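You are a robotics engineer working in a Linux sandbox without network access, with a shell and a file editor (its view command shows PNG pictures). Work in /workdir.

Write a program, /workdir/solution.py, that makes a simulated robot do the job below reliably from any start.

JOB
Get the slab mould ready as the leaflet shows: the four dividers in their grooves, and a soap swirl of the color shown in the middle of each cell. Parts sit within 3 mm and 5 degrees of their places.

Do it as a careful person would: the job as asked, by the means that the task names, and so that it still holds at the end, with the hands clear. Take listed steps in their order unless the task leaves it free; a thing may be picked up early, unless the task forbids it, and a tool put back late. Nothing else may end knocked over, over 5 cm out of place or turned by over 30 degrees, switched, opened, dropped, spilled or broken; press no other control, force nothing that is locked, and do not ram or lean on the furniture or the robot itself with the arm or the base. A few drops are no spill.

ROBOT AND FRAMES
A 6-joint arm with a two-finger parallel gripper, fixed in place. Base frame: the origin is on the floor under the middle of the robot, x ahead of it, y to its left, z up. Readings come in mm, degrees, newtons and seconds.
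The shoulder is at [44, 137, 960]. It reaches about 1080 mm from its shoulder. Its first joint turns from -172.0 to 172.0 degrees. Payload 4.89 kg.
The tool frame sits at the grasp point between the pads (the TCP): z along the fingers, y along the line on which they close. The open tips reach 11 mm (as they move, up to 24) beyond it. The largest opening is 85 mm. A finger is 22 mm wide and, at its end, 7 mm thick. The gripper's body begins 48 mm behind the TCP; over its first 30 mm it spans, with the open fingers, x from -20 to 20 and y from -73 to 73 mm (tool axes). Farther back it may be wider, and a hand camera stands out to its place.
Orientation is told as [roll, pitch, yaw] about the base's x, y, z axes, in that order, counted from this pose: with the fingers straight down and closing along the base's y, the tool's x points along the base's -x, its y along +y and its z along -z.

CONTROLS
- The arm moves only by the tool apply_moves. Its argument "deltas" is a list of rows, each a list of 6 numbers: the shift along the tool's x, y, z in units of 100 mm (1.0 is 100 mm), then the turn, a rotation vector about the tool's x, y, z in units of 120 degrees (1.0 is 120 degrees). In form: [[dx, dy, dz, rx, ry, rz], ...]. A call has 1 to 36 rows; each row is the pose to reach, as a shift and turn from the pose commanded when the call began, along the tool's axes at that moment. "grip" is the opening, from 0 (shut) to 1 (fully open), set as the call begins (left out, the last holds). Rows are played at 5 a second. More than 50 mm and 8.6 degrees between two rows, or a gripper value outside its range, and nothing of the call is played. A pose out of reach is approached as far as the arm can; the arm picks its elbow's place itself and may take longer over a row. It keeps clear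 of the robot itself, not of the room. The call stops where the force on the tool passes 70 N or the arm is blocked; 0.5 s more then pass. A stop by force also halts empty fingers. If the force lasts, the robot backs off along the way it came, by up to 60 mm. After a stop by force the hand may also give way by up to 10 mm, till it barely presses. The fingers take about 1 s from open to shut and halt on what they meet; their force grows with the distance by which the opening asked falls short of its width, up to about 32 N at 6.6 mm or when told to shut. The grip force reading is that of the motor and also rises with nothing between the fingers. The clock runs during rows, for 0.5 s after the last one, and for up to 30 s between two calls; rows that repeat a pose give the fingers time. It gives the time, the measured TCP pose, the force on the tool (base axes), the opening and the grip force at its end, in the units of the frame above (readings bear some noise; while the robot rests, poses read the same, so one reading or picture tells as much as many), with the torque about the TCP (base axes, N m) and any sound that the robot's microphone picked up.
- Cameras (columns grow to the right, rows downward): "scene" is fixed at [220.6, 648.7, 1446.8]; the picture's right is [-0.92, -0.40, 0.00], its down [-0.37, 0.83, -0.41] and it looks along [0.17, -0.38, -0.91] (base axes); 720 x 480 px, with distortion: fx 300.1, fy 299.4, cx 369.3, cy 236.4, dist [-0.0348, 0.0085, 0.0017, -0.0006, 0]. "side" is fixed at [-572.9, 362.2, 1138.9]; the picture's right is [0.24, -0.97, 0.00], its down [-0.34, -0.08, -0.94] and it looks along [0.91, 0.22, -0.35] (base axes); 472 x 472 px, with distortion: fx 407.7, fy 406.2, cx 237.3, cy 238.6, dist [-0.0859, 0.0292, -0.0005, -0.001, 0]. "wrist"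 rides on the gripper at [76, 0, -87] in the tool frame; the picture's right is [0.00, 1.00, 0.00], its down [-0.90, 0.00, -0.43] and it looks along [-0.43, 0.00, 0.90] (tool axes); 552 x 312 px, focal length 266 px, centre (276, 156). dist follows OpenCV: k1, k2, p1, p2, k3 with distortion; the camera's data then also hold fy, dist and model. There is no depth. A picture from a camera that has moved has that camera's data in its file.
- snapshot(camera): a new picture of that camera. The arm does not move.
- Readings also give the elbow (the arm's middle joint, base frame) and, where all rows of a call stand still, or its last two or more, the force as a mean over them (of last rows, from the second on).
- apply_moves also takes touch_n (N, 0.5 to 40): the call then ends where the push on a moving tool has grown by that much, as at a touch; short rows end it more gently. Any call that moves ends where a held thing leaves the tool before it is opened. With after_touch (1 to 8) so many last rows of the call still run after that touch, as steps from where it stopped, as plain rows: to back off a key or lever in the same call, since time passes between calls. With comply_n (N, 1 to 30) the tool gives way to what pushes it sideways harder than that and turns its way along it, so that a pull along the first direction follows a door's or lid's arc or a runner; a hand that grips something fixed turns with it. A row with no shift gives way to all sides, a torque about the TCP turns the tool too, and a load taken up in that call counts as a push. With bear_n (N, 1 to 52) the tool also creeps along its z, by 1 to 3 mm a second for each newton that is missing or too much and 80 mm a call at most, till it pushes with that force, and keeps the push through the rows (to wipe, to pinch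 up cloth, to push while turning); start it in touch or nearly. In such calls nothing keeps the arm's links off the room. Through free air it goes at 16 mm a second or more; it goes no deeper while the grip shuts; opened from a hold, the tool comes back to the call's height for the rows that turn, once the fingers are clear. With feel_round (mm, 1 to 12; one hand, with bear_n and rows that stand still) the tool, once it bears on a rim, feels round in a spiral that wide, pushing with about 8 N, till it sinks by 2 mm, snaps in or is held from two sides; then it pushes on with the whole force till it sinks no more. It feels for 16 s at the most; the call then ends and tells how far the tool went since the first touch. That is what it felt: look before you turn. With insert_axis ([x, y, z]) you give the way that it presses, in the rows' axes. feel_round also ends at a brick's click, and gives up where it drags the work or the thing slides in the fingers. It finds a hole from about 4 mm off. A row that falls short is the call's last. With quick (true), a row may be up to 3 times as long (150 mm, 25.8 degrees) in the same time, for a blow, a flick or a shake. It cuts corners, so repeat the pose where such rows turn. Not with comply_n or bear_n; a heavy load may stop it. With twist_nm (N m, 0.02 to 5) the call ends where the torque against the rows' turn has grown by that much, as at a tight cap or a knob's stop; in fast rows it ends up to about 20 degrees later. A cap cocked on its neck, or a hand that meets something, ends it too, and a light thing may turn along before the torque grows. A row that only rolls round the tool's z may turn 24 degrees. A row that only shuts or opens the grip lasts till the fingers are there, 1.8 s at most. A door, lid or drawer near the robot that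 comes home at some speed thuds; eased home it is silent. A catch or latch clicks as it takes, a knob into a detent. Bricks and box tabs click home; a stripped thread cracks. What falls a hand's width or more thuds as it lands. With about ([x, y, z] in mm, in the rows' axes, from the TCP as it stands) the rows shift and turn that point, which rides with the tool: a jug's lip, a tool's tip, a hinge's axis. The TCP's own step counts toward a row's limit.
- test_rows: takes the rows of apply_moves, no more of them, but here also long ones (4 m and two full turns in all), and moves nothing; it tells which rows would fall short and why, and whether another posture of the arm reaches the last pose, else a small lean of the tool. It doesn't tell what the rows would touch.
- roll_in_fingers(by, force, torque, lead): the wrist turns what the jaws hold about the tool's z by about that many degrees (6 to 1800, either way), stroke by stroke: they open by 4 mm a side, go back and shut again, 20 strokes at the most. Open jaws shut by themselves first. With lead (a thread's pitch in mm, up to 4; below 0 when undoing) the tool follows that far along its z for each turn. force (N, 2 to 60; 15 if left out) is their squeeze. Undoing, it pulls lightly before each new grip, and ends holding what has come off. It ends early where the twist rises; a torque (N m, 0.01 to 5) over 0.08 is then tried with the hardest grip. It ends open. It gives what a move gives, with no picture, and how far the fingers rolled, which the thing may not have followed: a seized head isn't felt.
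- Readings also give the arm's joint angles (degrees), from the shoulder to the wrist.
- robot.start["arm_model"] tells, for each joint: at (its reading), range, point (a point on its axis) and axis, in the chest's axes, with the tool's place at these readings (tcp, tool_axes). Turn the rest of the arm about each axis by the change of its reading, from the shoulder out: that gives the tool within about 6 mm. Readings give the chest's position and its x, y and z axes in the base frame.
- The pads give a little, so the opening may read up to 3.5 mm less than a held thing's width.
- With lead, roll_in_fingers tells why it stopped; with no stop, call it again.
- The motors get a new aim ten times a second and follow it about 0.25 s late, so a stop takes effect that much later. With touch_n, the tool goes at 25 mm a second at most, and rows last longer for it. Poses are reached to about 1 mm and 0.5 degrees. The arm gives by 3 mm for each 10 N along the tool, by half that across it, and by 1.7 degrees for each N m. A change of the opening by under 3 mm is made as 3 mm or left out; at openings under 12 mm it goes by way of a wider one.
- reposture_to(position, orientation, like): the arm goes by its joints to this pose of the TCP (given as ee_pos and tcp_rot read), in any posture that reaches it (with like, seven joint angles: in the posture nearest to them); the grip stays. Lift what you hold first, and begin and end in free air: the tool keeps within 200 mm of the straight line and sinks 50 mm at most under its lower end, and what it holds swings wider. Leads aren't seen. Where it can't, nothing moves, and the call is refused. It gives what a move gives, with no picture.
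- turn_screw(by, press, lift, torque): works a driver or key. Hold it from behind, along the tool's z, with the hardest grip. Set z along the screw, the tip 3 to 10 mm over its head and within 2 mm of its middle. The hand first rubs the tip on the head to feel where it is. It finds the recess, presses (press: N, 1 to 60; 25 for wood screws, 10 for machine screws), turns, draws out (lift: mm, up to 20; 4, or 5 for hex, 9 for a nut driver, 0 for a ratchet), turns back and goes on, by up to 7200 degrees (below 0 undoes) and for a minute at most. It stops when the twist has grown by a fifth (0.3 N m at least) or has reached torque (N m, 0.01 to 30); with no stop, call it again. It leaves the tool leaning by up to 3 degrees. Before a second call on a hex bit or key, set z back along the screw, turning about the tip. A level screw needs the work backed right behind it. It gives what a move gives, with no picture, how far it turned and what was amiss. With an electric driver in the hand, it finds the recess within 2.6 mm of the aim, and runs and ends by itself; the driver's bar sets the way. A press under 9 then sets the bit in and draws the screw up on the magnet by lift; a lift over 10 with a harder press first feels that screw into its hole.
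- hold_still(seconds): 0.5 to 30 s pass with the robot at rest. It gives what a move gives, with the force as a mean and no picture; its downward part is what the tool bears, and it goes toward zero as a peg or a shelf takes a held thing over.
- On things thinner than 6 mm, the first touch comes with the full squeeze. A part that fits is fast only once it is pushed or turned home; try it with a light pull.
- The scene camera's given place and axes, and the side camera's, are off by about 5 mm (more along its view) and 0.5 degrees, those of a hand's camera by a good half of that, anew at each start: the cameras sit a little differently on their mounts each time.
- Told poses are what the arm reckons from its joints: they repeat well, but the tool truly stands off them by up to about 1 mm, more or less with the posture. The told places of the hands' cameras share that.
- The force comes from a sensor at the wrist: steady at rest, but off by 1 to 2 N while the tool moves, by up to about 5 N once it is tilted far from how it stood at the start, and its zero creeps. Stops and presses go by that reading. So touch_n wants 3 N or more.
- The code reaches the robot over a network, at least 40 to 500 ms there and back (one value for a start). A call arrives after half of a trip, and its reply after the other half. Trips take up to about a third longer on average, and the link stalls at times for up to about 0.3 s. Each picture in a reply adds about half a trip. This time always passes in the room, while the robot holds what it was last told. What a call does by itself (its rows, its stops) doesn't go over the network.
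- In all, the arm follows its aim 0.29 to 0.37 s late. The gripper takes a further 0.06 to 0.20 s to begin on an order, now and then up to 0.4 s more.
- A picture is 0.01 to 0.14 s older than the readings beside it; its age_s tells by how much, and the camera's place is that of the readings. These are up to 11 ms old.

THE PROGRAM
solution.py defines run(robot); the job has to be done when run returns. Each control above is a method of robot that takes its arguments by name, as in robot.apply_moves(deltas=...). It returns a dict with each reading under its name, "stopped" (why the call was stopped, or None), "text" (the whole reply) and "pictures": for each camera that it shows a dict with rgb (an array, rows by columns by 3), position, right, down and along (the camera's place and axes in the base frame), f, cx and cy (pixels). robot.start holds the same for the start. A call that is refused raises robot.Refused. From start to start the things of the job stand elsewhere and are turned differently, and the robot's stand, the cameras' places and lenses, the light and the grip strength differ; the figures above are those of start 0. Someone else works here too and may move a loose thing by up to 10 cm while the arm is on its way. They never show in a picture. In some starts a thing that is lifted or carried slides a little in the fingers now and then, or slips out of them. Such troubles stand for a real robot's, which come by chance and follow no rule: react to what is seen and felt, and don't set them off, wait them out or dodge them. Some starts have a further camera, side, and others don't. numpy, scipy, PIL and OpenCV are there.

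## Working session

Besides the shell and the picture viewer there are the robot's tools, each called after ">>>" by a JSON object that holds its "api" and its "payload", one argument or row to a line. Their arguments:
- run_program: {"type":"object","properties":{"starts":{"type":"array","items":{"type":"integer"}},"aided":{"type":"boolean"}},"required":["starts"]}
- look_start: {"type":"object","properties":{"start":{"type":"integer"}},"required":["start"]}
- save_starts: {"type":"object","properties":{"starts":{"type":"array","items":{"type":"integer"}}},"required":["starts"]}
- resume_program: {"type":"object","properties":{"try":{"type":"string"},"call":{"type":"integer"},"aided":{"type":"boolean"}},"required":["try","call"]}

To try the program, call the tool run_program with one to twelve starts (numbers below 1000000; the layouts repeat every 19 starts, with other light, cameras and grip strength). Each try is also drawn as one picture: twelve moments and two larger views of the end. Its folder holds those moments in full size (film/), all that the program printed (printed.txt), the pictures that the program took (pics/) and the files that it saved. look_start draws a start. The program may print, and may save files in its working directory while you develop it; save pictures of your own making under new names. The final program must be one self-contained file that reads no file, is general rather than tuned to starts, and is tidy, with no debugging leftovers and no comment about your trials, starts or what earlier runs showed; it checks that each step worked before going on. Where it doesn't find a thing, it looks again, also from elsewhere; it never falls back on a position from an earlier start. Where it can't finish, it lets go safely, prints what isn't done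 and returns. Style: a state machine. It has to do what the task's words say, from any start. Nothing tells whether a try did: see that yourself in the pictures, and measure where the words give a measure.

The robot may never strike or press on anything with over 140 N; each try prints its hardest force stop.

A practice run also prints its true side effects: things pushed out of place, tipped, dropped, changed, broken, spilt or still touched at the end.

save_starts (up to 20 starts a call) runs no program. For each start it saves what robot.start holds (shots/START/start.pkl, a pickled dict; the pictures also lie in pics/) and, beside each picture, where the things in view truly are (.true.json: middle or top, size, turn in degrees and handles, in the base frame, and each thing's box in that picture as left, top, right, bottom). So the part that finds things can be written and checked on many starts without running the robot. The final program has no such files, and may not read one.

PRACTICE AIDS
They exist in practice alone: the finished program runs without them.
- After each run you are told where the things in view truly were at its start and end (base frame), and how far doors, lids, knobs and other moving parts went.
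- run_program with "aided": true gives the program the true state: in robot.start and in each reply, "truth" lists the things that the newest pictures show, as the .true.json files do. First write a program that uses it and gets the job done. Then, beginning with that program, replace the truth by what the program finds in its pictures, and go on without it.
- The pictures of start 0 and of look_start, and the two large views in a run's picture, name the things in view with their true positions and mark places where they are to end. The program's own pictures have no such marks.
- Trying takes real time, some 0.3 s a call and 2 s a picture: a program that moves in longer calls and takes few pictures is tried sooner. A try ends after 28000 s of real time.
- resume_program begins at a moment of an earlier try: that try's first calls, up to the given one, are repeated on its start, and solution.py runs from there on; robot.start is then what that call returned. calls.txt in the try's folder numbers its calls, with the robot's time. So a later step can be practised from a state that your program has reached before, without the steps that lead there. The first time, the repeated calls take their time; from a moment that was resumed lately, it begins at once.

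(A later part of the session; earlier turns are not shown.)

```bash
cd /workdir; cat src/g_job.py
```

```text
# ---------------------------------------------------------------- the job

Slot = namedtuple("Slot", "kind place yaw")
SLOTS = [Slot("long", (0.0, side * PITCH[1] / 2, FLOOR + TALL - RIM), 0.0) for side in (1, -1)] + \
        [Slot("short", (side * PITCH[0] / 2, 0.0, FLOOR + TALL - RIM), 90.0) for side in (1, -1)]
CELLS = {((col - 1) * PITCH[0], (1 - row) * PITCH[1], FLOOR + SWIRL_TALL / 2 - RIM): colour
         for row, colours in enumerate(PLAN) for col, colour in enumerate(colours)}
CARRY = RIM + 85.0              # the TCP's lowest height on the way between places
WORKSPACE = np.array([400.0, 400.0, TABLE])
SWIRL_DEPTH = 18.0              # of a held swirl's middle, along the fingers


class Stuck(Exception):
    """The job cannot be carried on."""


class Job:
    """A state machine: each state is a method that returns the next one."""

    def __init__(self, robot):
        self.robot, self.arm = robot, Arm(robot)
        self.mount, self.balance, self.margin = np.zeros(6), np.ones(3, np.float32), 16
        self.mould, self.boards, self.swirls, self.vacated = None, {}, [], []
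        self.open_slots, self.open_cells = list(SLOTS), list(CELLS)
        self.slot = self.swirl = self.cell = self.held = self.stray = None
        self.racked, self.misses = [], []
        self.tries = Counter()

    def run(self):
        state = self.survey
        while state:
            try:
                log('STATE',state.__name__,self.arm.reply['time'])  #DBG
                state = state()
            except (Stuck, self.robot.Refused) as reason:
                state = self.give_up(reason)

    def count(self, task, limit):
        self.tries[task] += 1
        if self.tries[task] > limit:
            raise Stuck(f"{task} failed {limit} times")
        return self.tries[task]

    # ---- looking and moving

    def look(self):
        reply = self.robot.snapshot(camera="wrist")
        self.truth = reply.get('truth',[])  #DBG
        view = HandView(reply["pictures"]["wrist"], self.mount, self.balance, self.arm.opening, self.margin); view.truth=self.truth; view.raw=reply["pictures"]["wrist"]; return view  #DBG
        return HandView(reply["pictures"]["wrist"], self.mount, self.balance, self.arm.opening, self.margin)

    def fixed_views(self):
        return [View(self.robot.snapshot(camera=name)["pictures"][name])
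                for name in self.robot.start["pictures"] if name != "wrist"]

    def travel(self, place, axes, **options):
        """Goes up, across and down, clear of all that is on the table."""
        arm, legs = self.arm, []
        if arm.place[2] < CARRY - 1:
            legs.append((at_height(arm.place, CARRY), arm.axes))
        if place[2] < CARRY - 1:
            legs.append((at_height(place, CARRY), axes))
        if not arm.go(*legs, (place, axes), **options):
            log('  travel stopped',arm.reply['stopped'],arm.place,place)  #DBG
            return False
        return True

    def look_from(self, camera, yaw, grip=None, raised=0.0):
        """A picture with the camera at this place, tilted and drawn in as far as reach demands."""
        for lean in range(0, 60, 3):
            axes = tool_axes(yaw, leaning(outward(camera), lean) + leaning(yaw, raised))
            place = camera - axes @ HandView.CAMERA_PLACE - heading(outward(camera)) * 3 * lean
            if in_reach(place, axes):
                break
        self.travel(place, axes, grip=grip)
        return self.look()

    def look_round(self, centre, height, back, grip):
        """Four pictures of a place, from all round it."""
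        yaws = sorted(outward(centre) + np.array([-135.0, -45.0, 45.0, 135.0]))
        if Arm.parameters(self.arm.place, self.arm.axes)[6] > outward(centre):
            yaws.reverse()
        return [self.look_from(at_height(centre, TABLE + height) - back * heading(yaw), yaw, grip, 18.0)
                for yaw in yaws]

    def slot_pose(self, slot):
        yaw = nearest_yaw(self.mould[3] + slot.yaw, outward(self.mould))
        return np.r_[placed(self.mould, slot.place), yaw]

    def track_mould(self, view):
        """Updates the mould's pose from a picture; tells whether the picture showed it."""
        fit = fit_mould(view, self.mould) or fit_mould(view, self.mould, (3, 2))
        if fit is None:
            for _, guess in find_mould(view, self.mould, 160.0):
                fit = fit_mould(view, np.r_[guess[:3], nearest_yaw(guess[3], self.mould[3])])
        if fit is not None:
            if gap(fit[0],self.mould)>1: log('  MOULD MOVED',self.mould,fit[0])  #DBG
            self.mould = fit[0]
        return fit is not None

    def search_mould(self, guesses):
        """Looks from high up at each guess until the hand's camera has the mould."""
        for guess in guesses:
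            yaw = outward(guess)
            view = self.look_from(at_height(guess, RIM + 370.0) - 200.0 * heading(yaw), yaw)
            like = yaw - 90 if self.mould is None else self.mould[3]
            for height in (RIM, RIM - 9.0, RIM + 9.0):
                for _, rough in find_mould(view, at_height(guess, height), 250.0, count=2):
                    fit = fit_mould(view, np.r_[rough[:3], nearest_yaw(rough[3], like)])
                    if fit is not None:
                        self.mould = fit[0]
                        return (view, *fit)
        raise Stuck("the mould was not found")

    def sweep(self):
        """Places all round the robot's reach, for a search."""
        return [at_height(FIRST_AXIS + 650.0 * heading(yaw), TABLE) for yaw in (60, 30, 90, 0, 120, -30)]

    def refind_mould(self):
        self.count("finding the mould", 8)
        self.search_mould([self.mould] + self.sweep())

    def find_board(self, name):
        """Looks for a board anew: with the fixed cameras, then with the hand's."""
        self.count(f"finding the {name}", 6)
        def views():
            yield from self.fixed_views()
            for guess in self.sweep():
                yaw = outward(guess)
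                yield self.look_from(at_height(guess, RIM + 370.0) - 200.0 * heading(yaw), yaw)
        for view in views():
            boards = find_boards(view, WORKSPACE, 600.0)
            if name in boards:
                self.boards[name] = boards[name]
                return
        raise Stuck(f"the board with the {name} was not found")

    # ---- states: getting ready

    def survey(self):
        guesses = []
        for name, picture in self.robot.start["pictures"].items():
            if name != "wrist":
                view = View(picture)
                guesses += find_mould(view, at_height(WORKSPACE, RIM), 600.0, count=2)
                self.boards = find_boards(view, WORKSPACE, 600.0) | self.boards
        guesses = [pose for _, pose in sorted(guesses, key=lambda guess: -guess[0])]
        sight = self.search_mould(guesses[:3] + self.sweep())
        self.mount, self.mould, _ = calibrate([sight])
        self.balance = colour_balance(sight[0])
        return self.calibrate_camera

    def calibrate_camera(self):
        self.count("calibrating the hand's camera", 4)
        ahead, sights = nearest_yaw(self.mould[3], outward(self.mould), 90.0), []
        for spin, height, back, aside in ((0, 290, 110, 80), (0, 180, 125, 0), (0, 290, 110, -80),
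                                          (-80, 190, 130, 0), (80, 190, 130, 0)):
            yaw = ahead + spin
            view = self.look_from(self.mould[:3] + height * UP - back * heading(yaw)
                                  + aside * heading(yaw + 90), yaw)
            fit = fit_mould(view, self.mould)
            if fit is None:
                self.refind_mould()
                return self.calibrate_camera
            sights.append((view, *fit))
        mount, self.mould, worst = calibrate(sights)
        log('  calibrated',mount.round(2),self.mould.round(2),round(worst,2),self.balance)  #DBG
        if worst > 0.6:
            return self.calibrate_camera
        self.mount, self.margin = mount, 4
        return self.inspect

    def inspect(self):
        """Looks into the mould, notes what is in place and picks the next step."""
        yaw = nearest_yaw(self.mould[3] + 90, outward(self.mould))
        before = self.mould
        view = self.look_from(self.mould[:3] + 215.0 * UP - 90.0 * heading(yaw), yaw, FULL_OPENING)
        if not self.track_mould(view):
            self.refind_mould()
        if gap(before, self.mould) > 8 or abs(before[3] - self.mould[3]) > 8:
            return self.inspect
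        self.open_slots = [s for s in SLOTS if not is_seated(view, s, self.mould)]
        if self.open_slots:
            self.slot = self.open_slots[0]
            return self.fetch_divider
        self.open_cells, misplaced = [], None
        for cell, colour in CELLS.items():
            middle = placed(self.mould, cell)
            swirl = fit_swirl(view, Swirl(colour, middle, UP), 22.0, slack=0.3)
            if swirl is None:
                self.open_cells.append(cell)
                continue
            if cell==self.cell or gap(swirl.centre, middle) > 1.8: log('  cell',cell[:2],swirl.colour,(swirl.centre-middle).round(1),round(angle_between(swirl.axis,UP),1))  #DBG
            if swirl.colour != colour or gap(swirl.centre, middle) > 1.8:
                misplaced = swirl
                self.open_cells.append(cell)
        if misplaced:
            self.swirl = misplaced
            return self.fetch_swirl
        return self.choose_swirl if self.open_cells else self.finish

    # ---- states: dividers

    def spot_divider(self, kind):
        """The rough pose of a divider of this kind on its board, or None."""
        if "dividers" not in self.boards:
            self.find_board("dividers")
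        board = self.boards["dividers"]
        yaw = nearest_yaw(board[3] + 90, outward(board))
        for aside in (0.0, 70.0, -70.0):
            view = self.look_from(board[:3] + 300.0 * UP - 130.0 * heading(yaw)
                                  + aside * heading(yaw + 90), yaw, FULL_OPENING)
            self.racked = [(each, pose) for each in LENGTH for pose in find_dividers(view, each, board, 260.0)
                           if not self.in_mould(pose)]
            found = [pose for each, pose in self.racked if each == kind]
            if found:
                pose = min(found, key=lambda pose: gap(pose, self.mould))
                self.racked = [entry for entry in self.racked if entry[1] is not pose]
                return pose
        return None

    def in_mould(self, point, margin=0.0):
        return (np.abs(local(self.mould, point[:3])[:2]) < np.add(WALL_HALF, margin)).all()

    @staticmethod
    def divider_grip(kind, pose, from_end=GRIP_FROM_END):
        """Where the TCP is when it holds a divider at pose."""
        return placed(pose, (from_end - LENGTH[kind] / 2, 0.0, GRIP_OVER_TOP))

    def fetch_divider(self):
        kind, arm = self.slot.kind, self.arm
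        self.count(f"fetching a {kind} divider", 12)
        pose = self.spot_divider(kind)
        if pose is None:
            self.find_board("dividers")
            return self.fetch_divider
        for _ in range(4):
            pose[3] = nearest_yaw(pose[3], outward(pose))
            above = self.divider_grip(kind, pose, END_IN_VIEW) + 90.0 * UP
            self.travel(above, tool_axes(pose[3]), grip=50.0)
            view = self.look()
            exact = fit_divider(view, kind, pose)
            log('  divider',pose.round(1),exact if exact is None else exact.round(2))  #DBG
            if exact is None:
                near = [p for p in find_dividers(view, kind, pose, 160.0) if gap(p, pose) < 30]
                if not near:
                    return self.fetch_divider
                pose = near[0]
                continue
            shift, pose = local(pose, exact[:3]), exact
            if abs(shift[1]) < 2.5 and abs(shift[0]) < 12:
                break
        else:
            return self.fetch_divider
        grip, axes = self.divider_grip(kind, pose, END_IN_VIEW), tool_axes(pose[3])
        arm.go((grip + 50.0 * UP, axes), (grip + 28.0 * UP, axes), step=15.0, grip=22.0, rest=3)
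        if arm.go((grip, axes), step=3.0, touch_n=5.0) and self.take_divider(pose):
            arm.shift(25.0 * UP, step=8.0, touch_n=12.0)
            return self.carry_divider
        arm.set_grip(22.0)
        arm.shift(60.0 * UP)
        return self.fetch_divider

    def take_divider(self, pose):
        """With the open fingers astride a standing divider, finds its end and shuts them on it."""
        kind, arm = self.slot.kind, self.arm
        for _ in range(3):
            exact = fit_divider(self.look(), kind, pose)
            log('  astride',pose.round(2),exact if exact is None else exact.round(2))  #DBG
            if exact is not None:
                arm.go((self.divider_grip(kind, exact), tool_axes(exact[3])), step=5.0, touch_n=5.0)
                arm.set_grip(0.0)
                place, axes = arm.measured()
                self.held = Plate((exact[:3] - TALL / 2 * UP - place) @ axes * [1, 0, 1], FINGERS_DOWN)
                return self.holds(THICK)
            arm.shift(10.0 * arm.axes[:, 0], step=5.0, touch_n=5.0)
        return False

    @property
    def held_top(self):
        return self.held.centre + TALL / 2 * self.held.axes[:, 2]

    def holds(self, width):
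        return width - 2.5 < self.arm.opening < width + 2.5 and self.arm.reply["grasp_force"] > 3

    def carry_divider(self):
        """Brings the divider over the mould, its end over the wood, and sees if it has slid."""
        kind, arm = self.slot.kind, self.arm
        self.count("carrying a divider", 16)
        goal, before = self.slot_pose(self.slot), self.mould
        camera = HandView.CAMERA_PLACE + HandView.CAMERA_AXES @ self.mount[:3]
        end = self.held_top + [LENGTH[kind] / 2, 0.0, 0.0]
        behind = camera + (end - camera) * (85.0 - camera[2]) / (end[2] - camera[2])
        wall = placed(goal, (-LENGTH[kind] / 2 - 1.0 - WALL / 2, 0.0, 0.0))
        self.travel(at_height(wall + behind[0] * heading(goal[3]), RIM + 85.0), tool_axes(goal[3]))
        view = self.look()
        if not self.holds(THICK):
            return self.recover
        if not self.track_mould(view):
            self.refind_mould()
        if gap(before, self.mould) > 2 or abs(before[3] - self.mould[3]) > 1:
            return self.carry_divider
        held = fit_held_divider(view, kind, self.held_top)
        held = None if held is None else fit_near_end(view, kind, held, 10.0)
        log('  carried',self.held_top.round(2),held if held is None else view.to_tool(held[:3]).round(2),dbg(self,'divider'))  #DBG
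        if held is None or abs(view.to_tool(held[:3])[0] - self.held_top[0]) > 2.2:
            return self.regrip_divider
        return self.line_up_divider

    def line_up_divider(self):
        """Brings the divider just over its grooves, in the arm's steps of 1 mm and 0.5 degrees."""
< truncated lines 313-393 >
...and pose of the dividers that are known to stand in the mould or on their board."""
        return self.racked + [(slot.kind, self.slot_pose(slot)) for slot in SLOTS if slot not in self.open_slots]

    def ground(self, points):
        """The height of what is known to be under each point."""
        beyond = (np.abs(local(self.mould, points)[:, :2]) - WALL_HALF).max(1)
        heights = np.select([beyond < -LINER, beyond < WALL], [FLOOR, RIM], TABLE)
        for kind, pose in self.standing():
            on = (np.abs(local(pose, points)[:, :2]) < (LENGTH[kind] / 2, 2 * THICK)).all(1)
            heights[on] = pose[2]
        return heights

    def spot_stray(self, centre):
        """The best-seen divider of the wanted kind round centre that is not known to stand, or None."""
        views = self.look_round(centre, 250.0, 165.0, 0.0)
        for view in views:
            self.track_mould(view)
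        found = find_plates(views, self.slot.kind)
        dump(self, views, found)  #DBG
        for score, plate in found:
            known = any(abs(local(pose, plate.centre)[1]) < 12 and abs(plate.centre[2] + TALL / 2 - pose[2]) < 5
                        and abs(plate.axes[2, 2]) > 0.95 and abs(plate.axes[:, 0] @ heading(pose[3])) > 0.997
                        for kind, pose in self.standing() if kind == self.slot.kind)
            if score > 0.4 and not known:
                return plate
        return None

    def seek_divider(self):
        """Finds the stray divider, and picks the way to take it."""
        self.count("picking up a divider", 14)
        for centre in (self.stray.centre, self.mould, self.boards["dividers"]):
            plate = self.spot_stray(centre)
            if plate is not None and gap(plate.centre, centre) > 60:
                plate = self.spot_stray(plate.centre)
            if plate is not None:
                break
        else:
            return self.inspect
        if np.linalg.norm(plate.centre - self.stray.centre) > 5:
            self.misses = []
        self.stray = plate
        corner, out = self.ledge()
        offset = plate.centre - corner
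        if plate.axes[:, 2] @ out > 0.99 and abs(offset[2] - THICK / 2) < 4 and -6.5 < offset @ out < 1:
            return self.scoop_divider
        return self.pick_divider

    def hold(self, plate):
        """Notes how the divider, now shut in the fingers, lies in them."""
        place, axes = self.arm.measured()
        along = plate.axes[:, 0] @ axes * [1, 0, 1]
        along, up = -np.sign(along[0]) * unit(along), plate.axes[:, 2] @ axes
        if self.holds(THICK):
            up = np.cross(along, (0, 1, 0))
            up *= np.sign(up @ (plate.axes[:, 2] @ axes))
        self.held = Plate((plate.centre - place) @ axes * [1, 0, 1], np.c_[along, np.cross(up, along), up])

    def pick_divider(self):
        """Takes the stray divider from above, by its faces if it is steep and else by its edges."""
        arm, out = self.arm, self.ledge()[1]

        def cost(grip):
            hand = grip.place + hand_points(grip.opening, grip.width) @ grip.axes.T
            laying = np.sign(grip.axes[:, 1] @ self.stray.axes[:, 2]) * np.cross(out, UP)
            spins = [abs(wrap(bearing(way) - outward(grip.place))) for way in (-grip.axes[:, 0], laying)]
            return (grip.cost + 20 * max((self.ground(hand) - hand[:, 2]).max() - 1.5, 0)
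                    + 0.05 * spins[0] + (grip.width > THICK) * (0.05 * spins[1] + 500 * (spins[1] > 160))
                    + 500 * (spins[0] > 160 or not in_reach(grip.place + 40 * UP, grip.axes))
                    + 60 * sum(gap(grip.place, miss) < 15 for miss in self.misses))

        grips = sorted(plate_grips(self.slot.kind, self.stray), key=cost)
        grip = grips[0]
        log('  pick',round(cost(grip)),grip.place,Arm.parameters(grip.place,grip.axes)[3:],grip[2:])  #DBG
        way = grip.axes[:, 2]
        self.travel(grip.place - 45.0 * way, grip.axes, grip=grip.opening)
        if not arm.go((grip.place + 7.0 * way, grip.axes), step=2.0, touch_n=4.0):
            arm.shift(-1.0 * way)
        log('  reached',round((arm.place-grip.place)@way,1))  #DBG
        self.misses.append(grip.place)
        if (arm.place - grip.place) @ way > -5:
            arm.set_grip(0.0)
            log('  shut',arm.opening)  #DBG
            if self.holds(THICK) or 30 < arm.opening < TALL + 2.5:
                self.hold(self.stray)
                arm.shift(50.0 * UP, step=5.0, touch_n=12.0)
                upright = self.holds(THICK) and self.held.axes[2, 2] < 0
                return self.regrip_divider if upright else self.lay_divider
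            arm.set_grip(grip.opening)
        arm.shift(-45.0 * way, step=10.0)
        return self.seek_divider

    def ledge(self):
        """A free stretch of the long wall by the robot: its outer top corner and its outward normal."""
        side = -np.sign(heading(self.mould[3] + 90) @ heading(outward(self.mould)))
        u = sum(-1.8 * slot.place[0] for slot in SLOTS if slot not in self.open_slots)
        return placed(self.mould, (u, side * (WALL_HALF[1] + WALL), 0.0)), side * heading(self.mould[3] + 90)

    def lay_divider(self):
        """Lays the divider flat on the wall, its top edge standing out, for the fingers to get under."""
        arm, (corner, out) = self.arm, self.ledge()
        along = np.cross(out, UP)
        by_faces = self.holds(THICK)
        if by_faces:
            along = heading(nearest_yaw(bearing(along), outward(corner)))
            lean, inset = np.cross(UP, out) * 45.0, 3.0
        else:
            along *= np.sign(self.held.axes[1, 2])
            roll = -np.degrees(np.arcsin(self.held.axes[2, 2]))
            excess = roll - np.clip(roll, -12, 12)
            lean, inset = np.cross(UP, out) * excess, 7.0 if excess else 3.0
        axes = tool_axes(bearing(along), lean)
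        self.stray = Plate(corner - inset * out + THICK / 2 * UP, None)
        place = self.stray.centre - axes @ self.held.centre
        self.travel(place + 45.0 * UP, axes, step=20.0)
        if arm.opening > 1:
            arm.go((place - 12.0 * UP, axes), step=2.0, touch_n=5.0)
            log('  laid',arm.place-place,arm.opening,lean)  #DBG
            arm.set_grip(arm.opening + 14.0)
            arm.shift(-30.0 * axes[:, 2], step=6.0)
        return self.seek_divider

    def scoop_divider(self):
        """Takes the divider that lies on the wall by its faces, one finger under its top edge."""
        arm, (corner, out) = self.arm, self.ledge()
        along = np.cross(out, UP)
        corner = corner + along * ((self.stray.centre - corner) @ along)
        place, axes = scoop_pose(corner, out)
        log('  scoop',place,Arm.parameters(place,axes)[3:])  #DBG
        back = -40.0 * axes[:, 2]
        self.travel(place + back, axes, grip=54.0)
        if arm.go((place, axes), step=2.0, touch_n=5.0):
            arm.set_grip(0.0, rest=7)
            log('  shut',arm.opening,arm.force)  #DBG
            if self.holds(THICK):
                up = np.cross(axes[:, 1], along)
                up *= np.sign(up[2])
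                self.hold(Plate(corner - 4.0 * up, np.c_[along, np.cross(up, along), up]))
                arm.shift(50.0 * UP, step=8.0)
                return self.regrip_divider
            arm.set_grip(54.0)
        arm.shift(back, step=8.0)
        return self.seek_divider

    # ---- states: swirls

    def spot_swirls(self):
        if "swirls" not in self.boards:
            self.find_board("swirls")
        board = self.boards["swirls"]
        yaw = outward(board)
        view = self.look_from(board[:3] + 270.0 * UP - 170.0 * heading(yaw), yaw, FULL_OPENING)
        self.swirls = [s for s in find_swirls(view, board, 260.0) if not self.in_mould(s.centre, 10.0)]
        log('  swirls',[(s.colour,s.centre[:2].round()) for s in self.swirls])  #DBG

    def choose_swirl(self):
        wanted = {CELLS[cell] for cell in self.open_cells}
        if not any(s.colour in wanted for s in self.swirls):
            self.count("finding the swirls", 8)
            self.spot_swirls()
            return self.choose_swirl
        self.swirl = min((s for s in self.swirls if s.colour in wanted),
                         key=lambda s: gap(s.centre, FIRST_AXIS))
        self.swirls = [s for s in self.swirls if s is not self.swirl]
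        return self.fetch_swirl

    def plan_swirl_grip(self, swirl, others):
        """The tool pose that takes a swirl by its side, as nearly along its axis as reach allows."""
        out, best = outward(swirl.centre), None
        axis = UP if angle_between(swirl.axis, UP) < 5 else swirl.axis
        for lean in range(0, 60, 2):
            along = turn(leaning(out, lean)) @ -axis
            for spin in range(-90, 91, 10):
                axes = tool_axes(out + spin, swing_between(-UP, along))
                place = swirl.centre - (SWIRL_DEPTH + 0.08 * lean) * along
                if abs(axes[:, 1] @ axis) > 0.05 or not in_reach(place + 30 * UP, axes):
                    continue
                fingers = [swirl.centre + y * axes[:, 1] + x * axes[:, 0] for y in (-30, 30) for x in (-9, 0, 9)]
                room = min([gap(f, other.centre) - SWIRL_RADIUS for f in fingers for other in others] + [20.0])
                cost = lean + 0.03 * abs(spin) + 2.0 * (20.0 - room) + 60 * abs(axes[2, 1])
                if best is None or cost < best[0]:
                    best = cost, place, axes
        return best and best[1:]

    def fetch_swirl(self):
        arm, rough = self.arm, self.swirl
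        self.count("fetching a swirl", 40)
        yaw = outward(rough.centre)
        if self.in_mould(rough.centre):
            yaw = nearest_yaw(self.mould[3] + 90, yaw)
        view = self.look_from(at_height(rough.centre, BOARD + 185.0) - 105.0 * heading(yaw), yaw, 60.0)
        swirl = fit_swirl(view, rough, 25.0, tilts=(0.0, 22.0))
        log('  swirl',swirl and (swirl.colour,swirl.centre.round(1),round(angle_between(swirl.axis,UP),1)),[(t['name'],t['centre'],t['tilt']) for t in self.truth if gap(t['centre'],rough.centre)<30])  #DBG
        cells = [cell for cell in self.open_cells if swirl and CELLS[cell] == swirl.colour]
        if not cells:
            self.swirls = []
            return self.choose_swirl
        self.cell = min(cells, key=lambda cell: gap(placed(self.mould, cell), swirl.centre))
        others = [s for s in find_swirls(view, swirl.centre, 90.0) + self.swirls if gap(s.centre, swirl.centre) > 28]
        place, axes = self.plan_swirl_grip(swirl, others)
        if self.in_mould(swirl.centre):
            place, axes = at_height(swirl.centre, FLOOR + SWIRL_TALL / 2 + SWIRL_DEPTH), tool_axes(yaw)
        log('  grip',place.round(1),Arm.parameters(place,axes)[3:].round(1))  #DBG
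        arm.go((place + 55.0 * UP, axes), (place + 25.0 * UP, axes), step=25.0, grip=41.0, rest=2)
        if arm.go((place, axes), step=3.0, touch_n=5.0):
            arm.set_grip(0.0)
            if self.holds(2 * SWIRL_RADIUS):
                self.held = Swirl(swirl.colour, (swirl.centre - place) @ axes, swirl.axis @ axes)
                if angle_between(swirl.axis, UP) < 5 and not self.in_mould(swirl.centre):
                    self.vacated.append(swirl.centre)
                arm.shift(30.0 * UP, step=10.0)
                return self.set_swirl if angle_between(self.held.axis, -UP) < 10 else self.restand_swirl
            log('  grasp failed',arm.opening)  #DBG
            arm.set_grip(44.0)
        arm.shift(40.0 * UP)
        self.swirls = []
        return self.choose_swirl

    def upright_grip(self, centre, yaw):
        """The tool pose that has the held swirl stand upright at centre."""
        axes = tool_axes(yaw)
        axes = turn(swing_between(axes @ self.held.axis, UP)) @ axes
        return centre - axes @ self.held.centre, axes

    def measure_held_swirl(self, view):
        guess = Swirl(None, view.from_tool(self.held.centre), view.tool[1] @ self.held.axis)
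        swirl = fit_swirl(view, guess, 12.0, tilts=(0.0, 15.0), slack=0.3)
        if swirl is not None:
            new = Swirl(swirl.colour, view.to_tool(swirl.centre), swirl.axis @ view.tool[1])
            log('  in hand',self.held.centre.round(1),new.centre.round(1),round(angle_between(new.axis,self.held.axis),1),self.arm.opening,dbg(self,'swirl'))  #DBG
            if np.linalg.norm(new.centre - self.held.centre) > 2.5 or angle_between(new.axis, self.held.axis) > 4:
                self.held = new
        else: log('  in hand: not seen',dbg(self,'swirl'))  #DBG

    def lower_swirl(self, place, axes):
        arm = self.arm
        arm.go((place + 50.0 * UP, axes), step=20.0, rest=0)
        if arm.go((place + 5.0 * UP, axes), step=4.0, touch_n=5.0):
            arm.shift(-17.0 * UP, step=1.0, touch_n=3.0)
        log('  lowered',(arm.place-place).round(1),arm.opening)  #DBG

    def release_swirl(self):
        self.arm.set_grip(37.0)
        self.arm.shift(45.0 * UP, step=15.0)

    def restand_swirl(self):
        spot = min(self.vacated, key=lambda p: gap(p, FIRST_AXIS))
        place, axes = self.upright_grip(spot, outward(spot))
        self.travel(at_height(place, CARRY), axes)
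        self.lower_swirl(place, axes)
        self.release_swirl()
        self.swirl = Swirl(self.held.colour, spot, UP)
        return self.fetch_swirl

    def set_swirl(self):
        arm = self.arm
        self.count("setting a swirl", 40)
        yaw = nearest_yaw(self.mould[3] + 90, outward(self.mould))
        place, axes = self.upright_grip(placed(self.mould, self.cell), yaw)
        self.travel(at_height(place, CARRY + 15.0), axes)
        view = self.look()
        if not self.holds(2 * SWIRL_RADIUS):
            return self.recover
        before = self.mould
        if not self.track_mould(view):
            self.refind_mould()
        if gap(before, self.mould) > 8:
            return self.set_swirl
        self.measure_held_swirl(view)
        yaw = nearest_yaw(self.mould[3] + 90, yaw)
        middle = placed(self.mould, self.cell)
        self.lower_swirl(*self.upright_grip(middle, yaw))
        swirl = fit_swirl(self.look(), Swirl(None, middle, UP), 12.0, slack=0.3)
        log('  standing',swirl and ((swirl.centre-middle).round(1),round(angle_between(swirl.axis,UP),1)))  #DBG
        if swirl is not None and gap(swirl.centre, middle) > 1.2:
            there = arm.place + at_height(middle - swirl.centre, 3.0)
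            arm.go((arm.place + 3.0 * UP, arm.axes), (there, arm.axes), step=2.0, touch_n=5.0)
            arm.shift(-7.0 * UP, step=1.0, touch_n=3.0)
        self.release_swirl()
        return self.inspect

    # ---- states: the end

    def finish(self):
        print("The mould is ready: four dividers and nine swirls are in place.")

    def give_up(self, reason):
        print(f"Not finished: {reason}.")
        self.fixed_views()


def run(robot):
    np.set_printoptions(precision=2,suppress=True,linewidth=170)  #DBG
    Job(robot).run()
```

```bash
cd /workdir; sed -n 310,398p src/g_job.py; cat src/f_arm.py src/f_grips.py src/z_dbg.py
```

```text
    def line_up_divider(self):
        """Brings the divider just over its grooves, in the arm's steps of 1 mm and 0.5 degrees."""
        kind, arm = self.slot.kind, self.arm
        self.count("seating a divider", 14)
        goal = self.slot_pose(self.slot)
        grip, axes = self.divider_grip(kind, goal), tool_axes(goal[3])
        arm.go((at_height(grip, arm.place[2]), axes), step=20.0, rest=0)
        if not arm.go((grip + (RIM - FLOOR + 4.0) * UP, axes), step=5.0, touch_n=6.0):
            return self.regrip_divider
        for _ in range(4):
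            view = self.look()
            if not self.holds(THICK):
                return self.recover
            if not self.track_mould(view) or gap(goal, self.slot_pose(self.slot)) > 5:
                return self.carry_divider
            held = fit_held_divider(view, kind, self.held_top)
            if held is None:
                return self.regrip_divider
            goal = self.slot_pose(self.slot)
            spin = round(2 * wrap(goal[3] - held[3], 180)) / 2
            foot = held[:3] + TALL * view.tool[1][:, 2]
            shift = goal[:3] - view.tool[0] - turn(spin * UP) @ (foot - view.tool[0])
            steps = [at_height(np.floor(shift) + (i, j, 0), 0.0) for i in (0, 1) for j in (0, 1)]
            step = min(steps, key=lambda s: np.hypot(*((s - shift) @ turn(UP * goal[3]))[:2] * (1, 2)))
            log('  error',local(goal,foot)[:2].round(2),round(wrap(goal[3]-held[3],180),2),step,spin,view.to_tool(held[:3]).round(2),dbg(self,'divider'))  #DBG
            if not spin and not step.any():
                break
            arm.go((arm.place + step, turn(spin * UP) @ arm.axes), rest=2)
        return self.seat_divider

    def seat_divider(self):
        """Wiggles the divider into its grooves and lowers it until it stands on the floor."""
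        arm = self.arm
        start = at_height(arm.place, RIM + TALL + self.held_top[2])
        along, across = arm.axes[:, 0], arm.axes[:, 1]
        legs = [(start + 1.2 * (a * along + b * across) - (1 + 0.6 * k) * UP, arm.axes)
                for k, a in enumerate((0, 1, -1, 0, 1, -1)) for b in (1, 1, -1, -1)]
        if arm.go(*legs, (start - 5.0 * UP, arm.axes), touch_n=16.0):
            arm.go((start - (RIM - FLOOR + 4.0) * UP, arm.axes), step=2.0, touch_n=8.0)
        proud = arm.place[2] - start[2] + RIM - FLOOR
        log('  seat depth',round(proud,1),arm.force,arm.opening)  #DBG
        if not self.holds(THICK):
            return self.recover
        if abs(proud) > 2.5:
            arm.go((at_height(arm.place, CARRY + 20.0), arm.axes), step=6.0, touch_n=15.0)
            return self.regrip_divider
        arm.set_grip(16.0)
        arm.shift(40.0 * UP, step=15.0)
        return self.inspect

    def regrip_divider(self):
        """Stands the held divider on the mould's wall, which levels it, and takes it anew."""
        kind, arm = self.slot.kind, self.arm
        self.count("taking a divider anew", 12)
        wall = np.sign(self.slot.place[:2]) * np.add(WALL_HALF, WALL / 2)
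        stand = self.slot_pose(Slot(kind, (*wall, TALL), self.slot.yaw))
        axes = turn(UP * stand[3]) @ self.held.axes.T
        grip = stand[:3] - axes @ self.held_top
        arm.go((at_height(arm.place, grip[2] + 60.0), arm.axes), (grip + 60.0 * UP, axes), step=20.0)
        arm.go((grip - 15.0 * UP, axes), step=2.0, touch_n=9.0)
        log('  stood',(arm.place-grip).round(1))  #DBG
        if not self.holds(THICK):
            return self.recover
        arm.set_grip(13.0)
        arm.go((self.divider_grip(kind, stand, END_IN_VIEW), tool_axes(stand[3])), step=5.0)
        if not self.take_divider(stand):
            return self.recover
        arm.shift(25.0 * UP, step=10.0)
        return self.line_up_divider

    # ---- states: a divider that has left the fingers

    def recover(self):
        log('  LOST',self.arm.reply['time'],self.arm.place)  #DBG
        if not self.open_slots:
            self.swirls = []
            return self.inspect
        self.stray = Plate(self.arm.place + self.arm.axes @ self.held.centre, None)
        self.arm.set_grip(30.0)
        return self.seek_divider

    def standing(self):
        """Kind and pose of the dividers that are known to stand in the mould or on their board."""
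        return self.racked + [(slot.kind, self.slot_pose(slot)) for slot in SLOTS if slot not in self.open_slots]

    def ground(self, points):
        """The height of what is known to be under each point."""
        beyond = (np.abs(local(self.mould, points)[:, :2]) - WALL_HALF).max(1)

# ---------------------------------------------------------------- the arm

FINGERS_DOWN = np.diag([-1.0, 1.0, -1.0])
FIRST_AXIS = np.array([60.0, 0.0, 960.0])


def tool_axes(yaw, swing=np.zeros(3)):
    """Axes of a tool that heads along yaw, its camera behind it, then swung off the vertical."""
    return turn(swing) @ turn(UP * yaw) @ FINGERS_DOWN


def swing_between(a, b):
    """The shortest turn from direction a to direction b, as a rotation vector."""
    return unit(np.cross(a, b) + 1e-12) * angle_between(a, b)


def leaning(yaw, lean):
    """The swing that makes the fingers point ahead along yaw by lean."""
    return heading(yaw - 90) * lean


def arm_posture(place, axes):
    """The first joint's angle and the stretch from shoulder to wrist at this tool pose."""
    wrist = place - 242.0 * axes[:, 2] - FIRST_AXIS
    swivel = bearing(wrist) - np.degrees(np.arcsin(133.3 / max(np.hypot(*wrist[:2]), 140.0)))
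    wrist = wrist - 100.0 * unit(np.cross(axes[:, 2], heading(swivel + 90)))
    return swivel, float(np.hypot(wrist @ heading(swivel), wrist[2]))


def outward(place):
    """The heading that points away from the robot at place."""
    return arm_posture(at_height(place, RIM), FINGERS_DOWN)[0]


def nearest_yaw(yaw, towards, period=180.0):
    return towards + wrap(yaw - towards, period)


def in_reach(place, axes):
    return arm_posture(place, axes)[1] < 803.0


class Arm:
    """Moves the tool along straight legs and keeps track of its commanded pose."""

    def __init__(self, robot):
        self.robot = robot
        self.reply = robot.start
        self.place, self.axes = self.measured()

    def measured(self):
        turned = Rotation.from_euler("xyz", self.reply["tcp_rot"], degrees=True).as_matrix()
        return np.array(self.reply["ee_pos"], float), turned @ FINGERS_DOWN

    @property
    def opening(self):
        return self.reply["grip_width"]

    @property
    def force(self):
        return np.array(self.reply["ft_force"], float)

    @staticmethod
    def parameters(place, axes):
        """Place, swing and yaw, with the yaw on the branch that the last joint can take."""
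        swing = swing_between(-UP, axes[:, 2])
        yaw = bearing(-(turn(-swing) @ axes[:, 0]))
        return np.r_[place, swing, nearest_yaw(yaw, arm_posture(place, axes)[0], 360.0)]

    def go(self, *legs, step=40.0, grip=None, rest=1, **options):
        """Goes through the (place, axes) legs; returns whether it got to the end unstopped."""
        here, poses = self.parameters(self.place, self.axes), []
        for place, axes in legs:
            there = self.parameters(np.asarray(place, float), axes)
            change = there - here
            count = max(np.linalg.norm(change[:3]) / step,
                        (np.linalg.norm(change[3:6]) + abs(change[6])) / 8.0, 1.0)
            for share in np.linspace(0, 1, int(np.ceil(count - 1e-6)) + 1)[1:]:
                between = here + share * change
                poses.append((between[:3], tool_axes(between[6], between[3:6])))
            here = there
        poses += poses[-1:] * rest
        if grip is not None:
            options["grip"] = float(np.clip(grip / FULL_OPENING, 0, 1))
        return all(self.play(poses[k:k + 36], options) for k in range(0, len(poses), 36))

    def play(self, poses, options):
        rows = [np.r_[(place - self.place) @ self.axes / 100,
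                      Rotation.from_matrix(self.axes.T @ axes).as_rotvec(degrees=True) / 120].tolist()
                for place, axes in poses]
        self.reply = self.robot.apply_moves(deltas=rows, **options)
        place, axes = self.measured()
        start, (self.place, self.axes) = self.place, poses[-1]
        way = self.place - start
        arrived = not self.reply["stopped"] and np.linalg.norm(place - self.place) < 5
        if not arrived:
            self.place = start + unit(way + 1e-9) * ((place - start) @ unit(way + 1e-9))
        slip = Rotation.from_matrix(axes @ self.axes.T).as_rotvec(degrees=True)
        if np.linalg.norm(place - self.place) > 3 or np.linalg.norm(slip) > 1.5:
            self.place, self.axes = place, axes
        elif arrived and np.linalg.norm(way) > 30:
            self.place = self.place + 0.3 * (place - self.place)
            self.axes = turn(0.3 * slip) @ self.axes
        return arrived

    def shift(self, vector, **options):
        return self.go((self.place + vector, self.axes), **options)

    def set_grip(self, opening, rest=5):
        self.shift(np.zeros(3), grip=opening, rest=rest)



# ---------------------------------------------------------------- ways to take a fallen divider

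# place is the shallowest that the TCP may be for a hold; width is what the fingers then shut on.
Grip = namedtuple("Grip", "place axes opening width cost")
SCOOP_LEAN = 52.0


def hand_points(opening, width):
    """Points of the hand that may meet something, in the tool frame, as it shuts on a width."""
    tips = [(x, y, tip_depth(opening)) for x in (-12, 0, 12)
            for y in np.linspace(width / 2 + 1, opening / 2 + 8, 6)]
    body = [(x, y, z) for x in (-20, 20) for y, z in ((opening / 2 + 25, -15), (58, -40), (72, -50))]
    half = np.array(tips + body + [(60, 20, -62), (100, 20, -70)], float)
    return np.r_[half, half * [1, -1, 1]]


def plate_grips(kind, plate):
    """Grips along a divider: by the faces at its upper edge, and by its two long edges."""
    along = plate.axes[:, 0]
    down = unit(along * along[2] - UP)
    rise = plate.axes[:, 2] * -np.sign(plate.axes[:, 2] @ down)
    tilt = angle_between(rise, -down)
    forms = []
    for lean in range(0, 41, 10):
        if -5 < tilt - lean < 40:
            way = turn(along * np.copysign(lean, np.cross(rise, down) @ along)) @ down
            slant = 18.0 / np.cos(np.radians(tilt - lean))
            middle = (TALL - slant) / 2 * rise + 2.0 * way
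            forms.append((middle, way, 20.0 + slant * np.sin(np.radians(abs(tilt - lean))), THICK,
                          0.6 * lean + 0.03 * (tilt - lean) ** 2))
    if tilt > 45:
        width = TALL * np.sin(np.radians(tilt))
        forms.append((down * (TALL / 2 * np.cos(np.radians(tilt))), down, width + 18.0, width,
                      0.04 * (90 - tilt) ** 2))
    return [Grip(plate.centre + station * along + tip - tip_depth(opening) * way,
                 np.c_[sign * along, np.cross(way, sign * along), way], opening, width, cost + 0.2 * abs(station))
            for tip, way, opening, width, cost in forms for sign in (-1, 1)
            for station in np.arange(-70.0, 71.0, 10.0) * LENGTH[kind] / 184.0]


def scoop_pose(corner, out):
    """The tool pose whose lower finger, as it shuts, sweeps up just past a wall's outer top corner."""
    lean = turn(np.cross(UP, out) * SCOOP_LEAN)
    way, across, along = lean @ -UP, lean @ -out, np.cross(out, UP)
    poses = []
    for pitch in range(0, 51, 10):
        for ahead in (along, -along):
            axes = lean @ tool_axes(bearing(ahead), leaning(bearing(ahead), -pitch))
            tip = corner + 13.0 * across - (2.5 + 11.0 * np.sin(np.radians(pitch))) * way
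            place = tip - tip_depth(0.0) * axes[:, 2]
            cramped = max(330.0 - gap(place - 242.0 * axes[:, 2], FIRST_AXIS), 0.0)
            spin = abs(Arm.parameters(place, axes)[6] - arm_posture(place, axes)[0])
            poses.append((pitch + 5 * cramped + 0.2 * spin + 5 * max(spin - 125, 0), place, axes))
    return min(poses, key=lambda pose: pose[0])[1:]


def log(*a):
    with open('log.txt','a') as f: print(*a,file=f)
    if any(k in str(a[0]) for k in ('LOST','MOVED','stopped','failed')): print(*a)
def dbg(self,name):
    p,a=self.arm.measured()
    return [(((np.array(t['centre'])-p)@a).round(1),t['tilt']) for t in self.truth if t['name'].endswith(name) and t['centre'][2]>800]

def dump(self,views,found):
    import pickle
    n=self.tries['dump']; self.tries['dump']+=1
    T=[]
    for v in views:
        T+=[t for t in v.truth if t['name']==self.slot.kind+' divider' and t not in T]
    pickle.dump(dict(kind=self.slot.kind,mount=self.mount,balance=self.balance,far=[v.raw for v in views],near=[],truth=T,mould=self.mould),open(f'drop{n:02d}.pkl','wb'))
    s=''
    for sc,p in found[:3]:
        t=min(T,key=lambda t:np.linalg.norm(t['centre']-p.centre)) if T else None
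        e=np.linalg.norm(t['centre']-p.centre) if T else 99
        s+=f" | {sc:.2f} {p.centre.round()} "+(f"e={e:.1f} tilt {angle_between(p.axes[:,2],UP):.0f}/{t['tilt']}" if e<12 else 'x')
    log('  plates',n,s)
```

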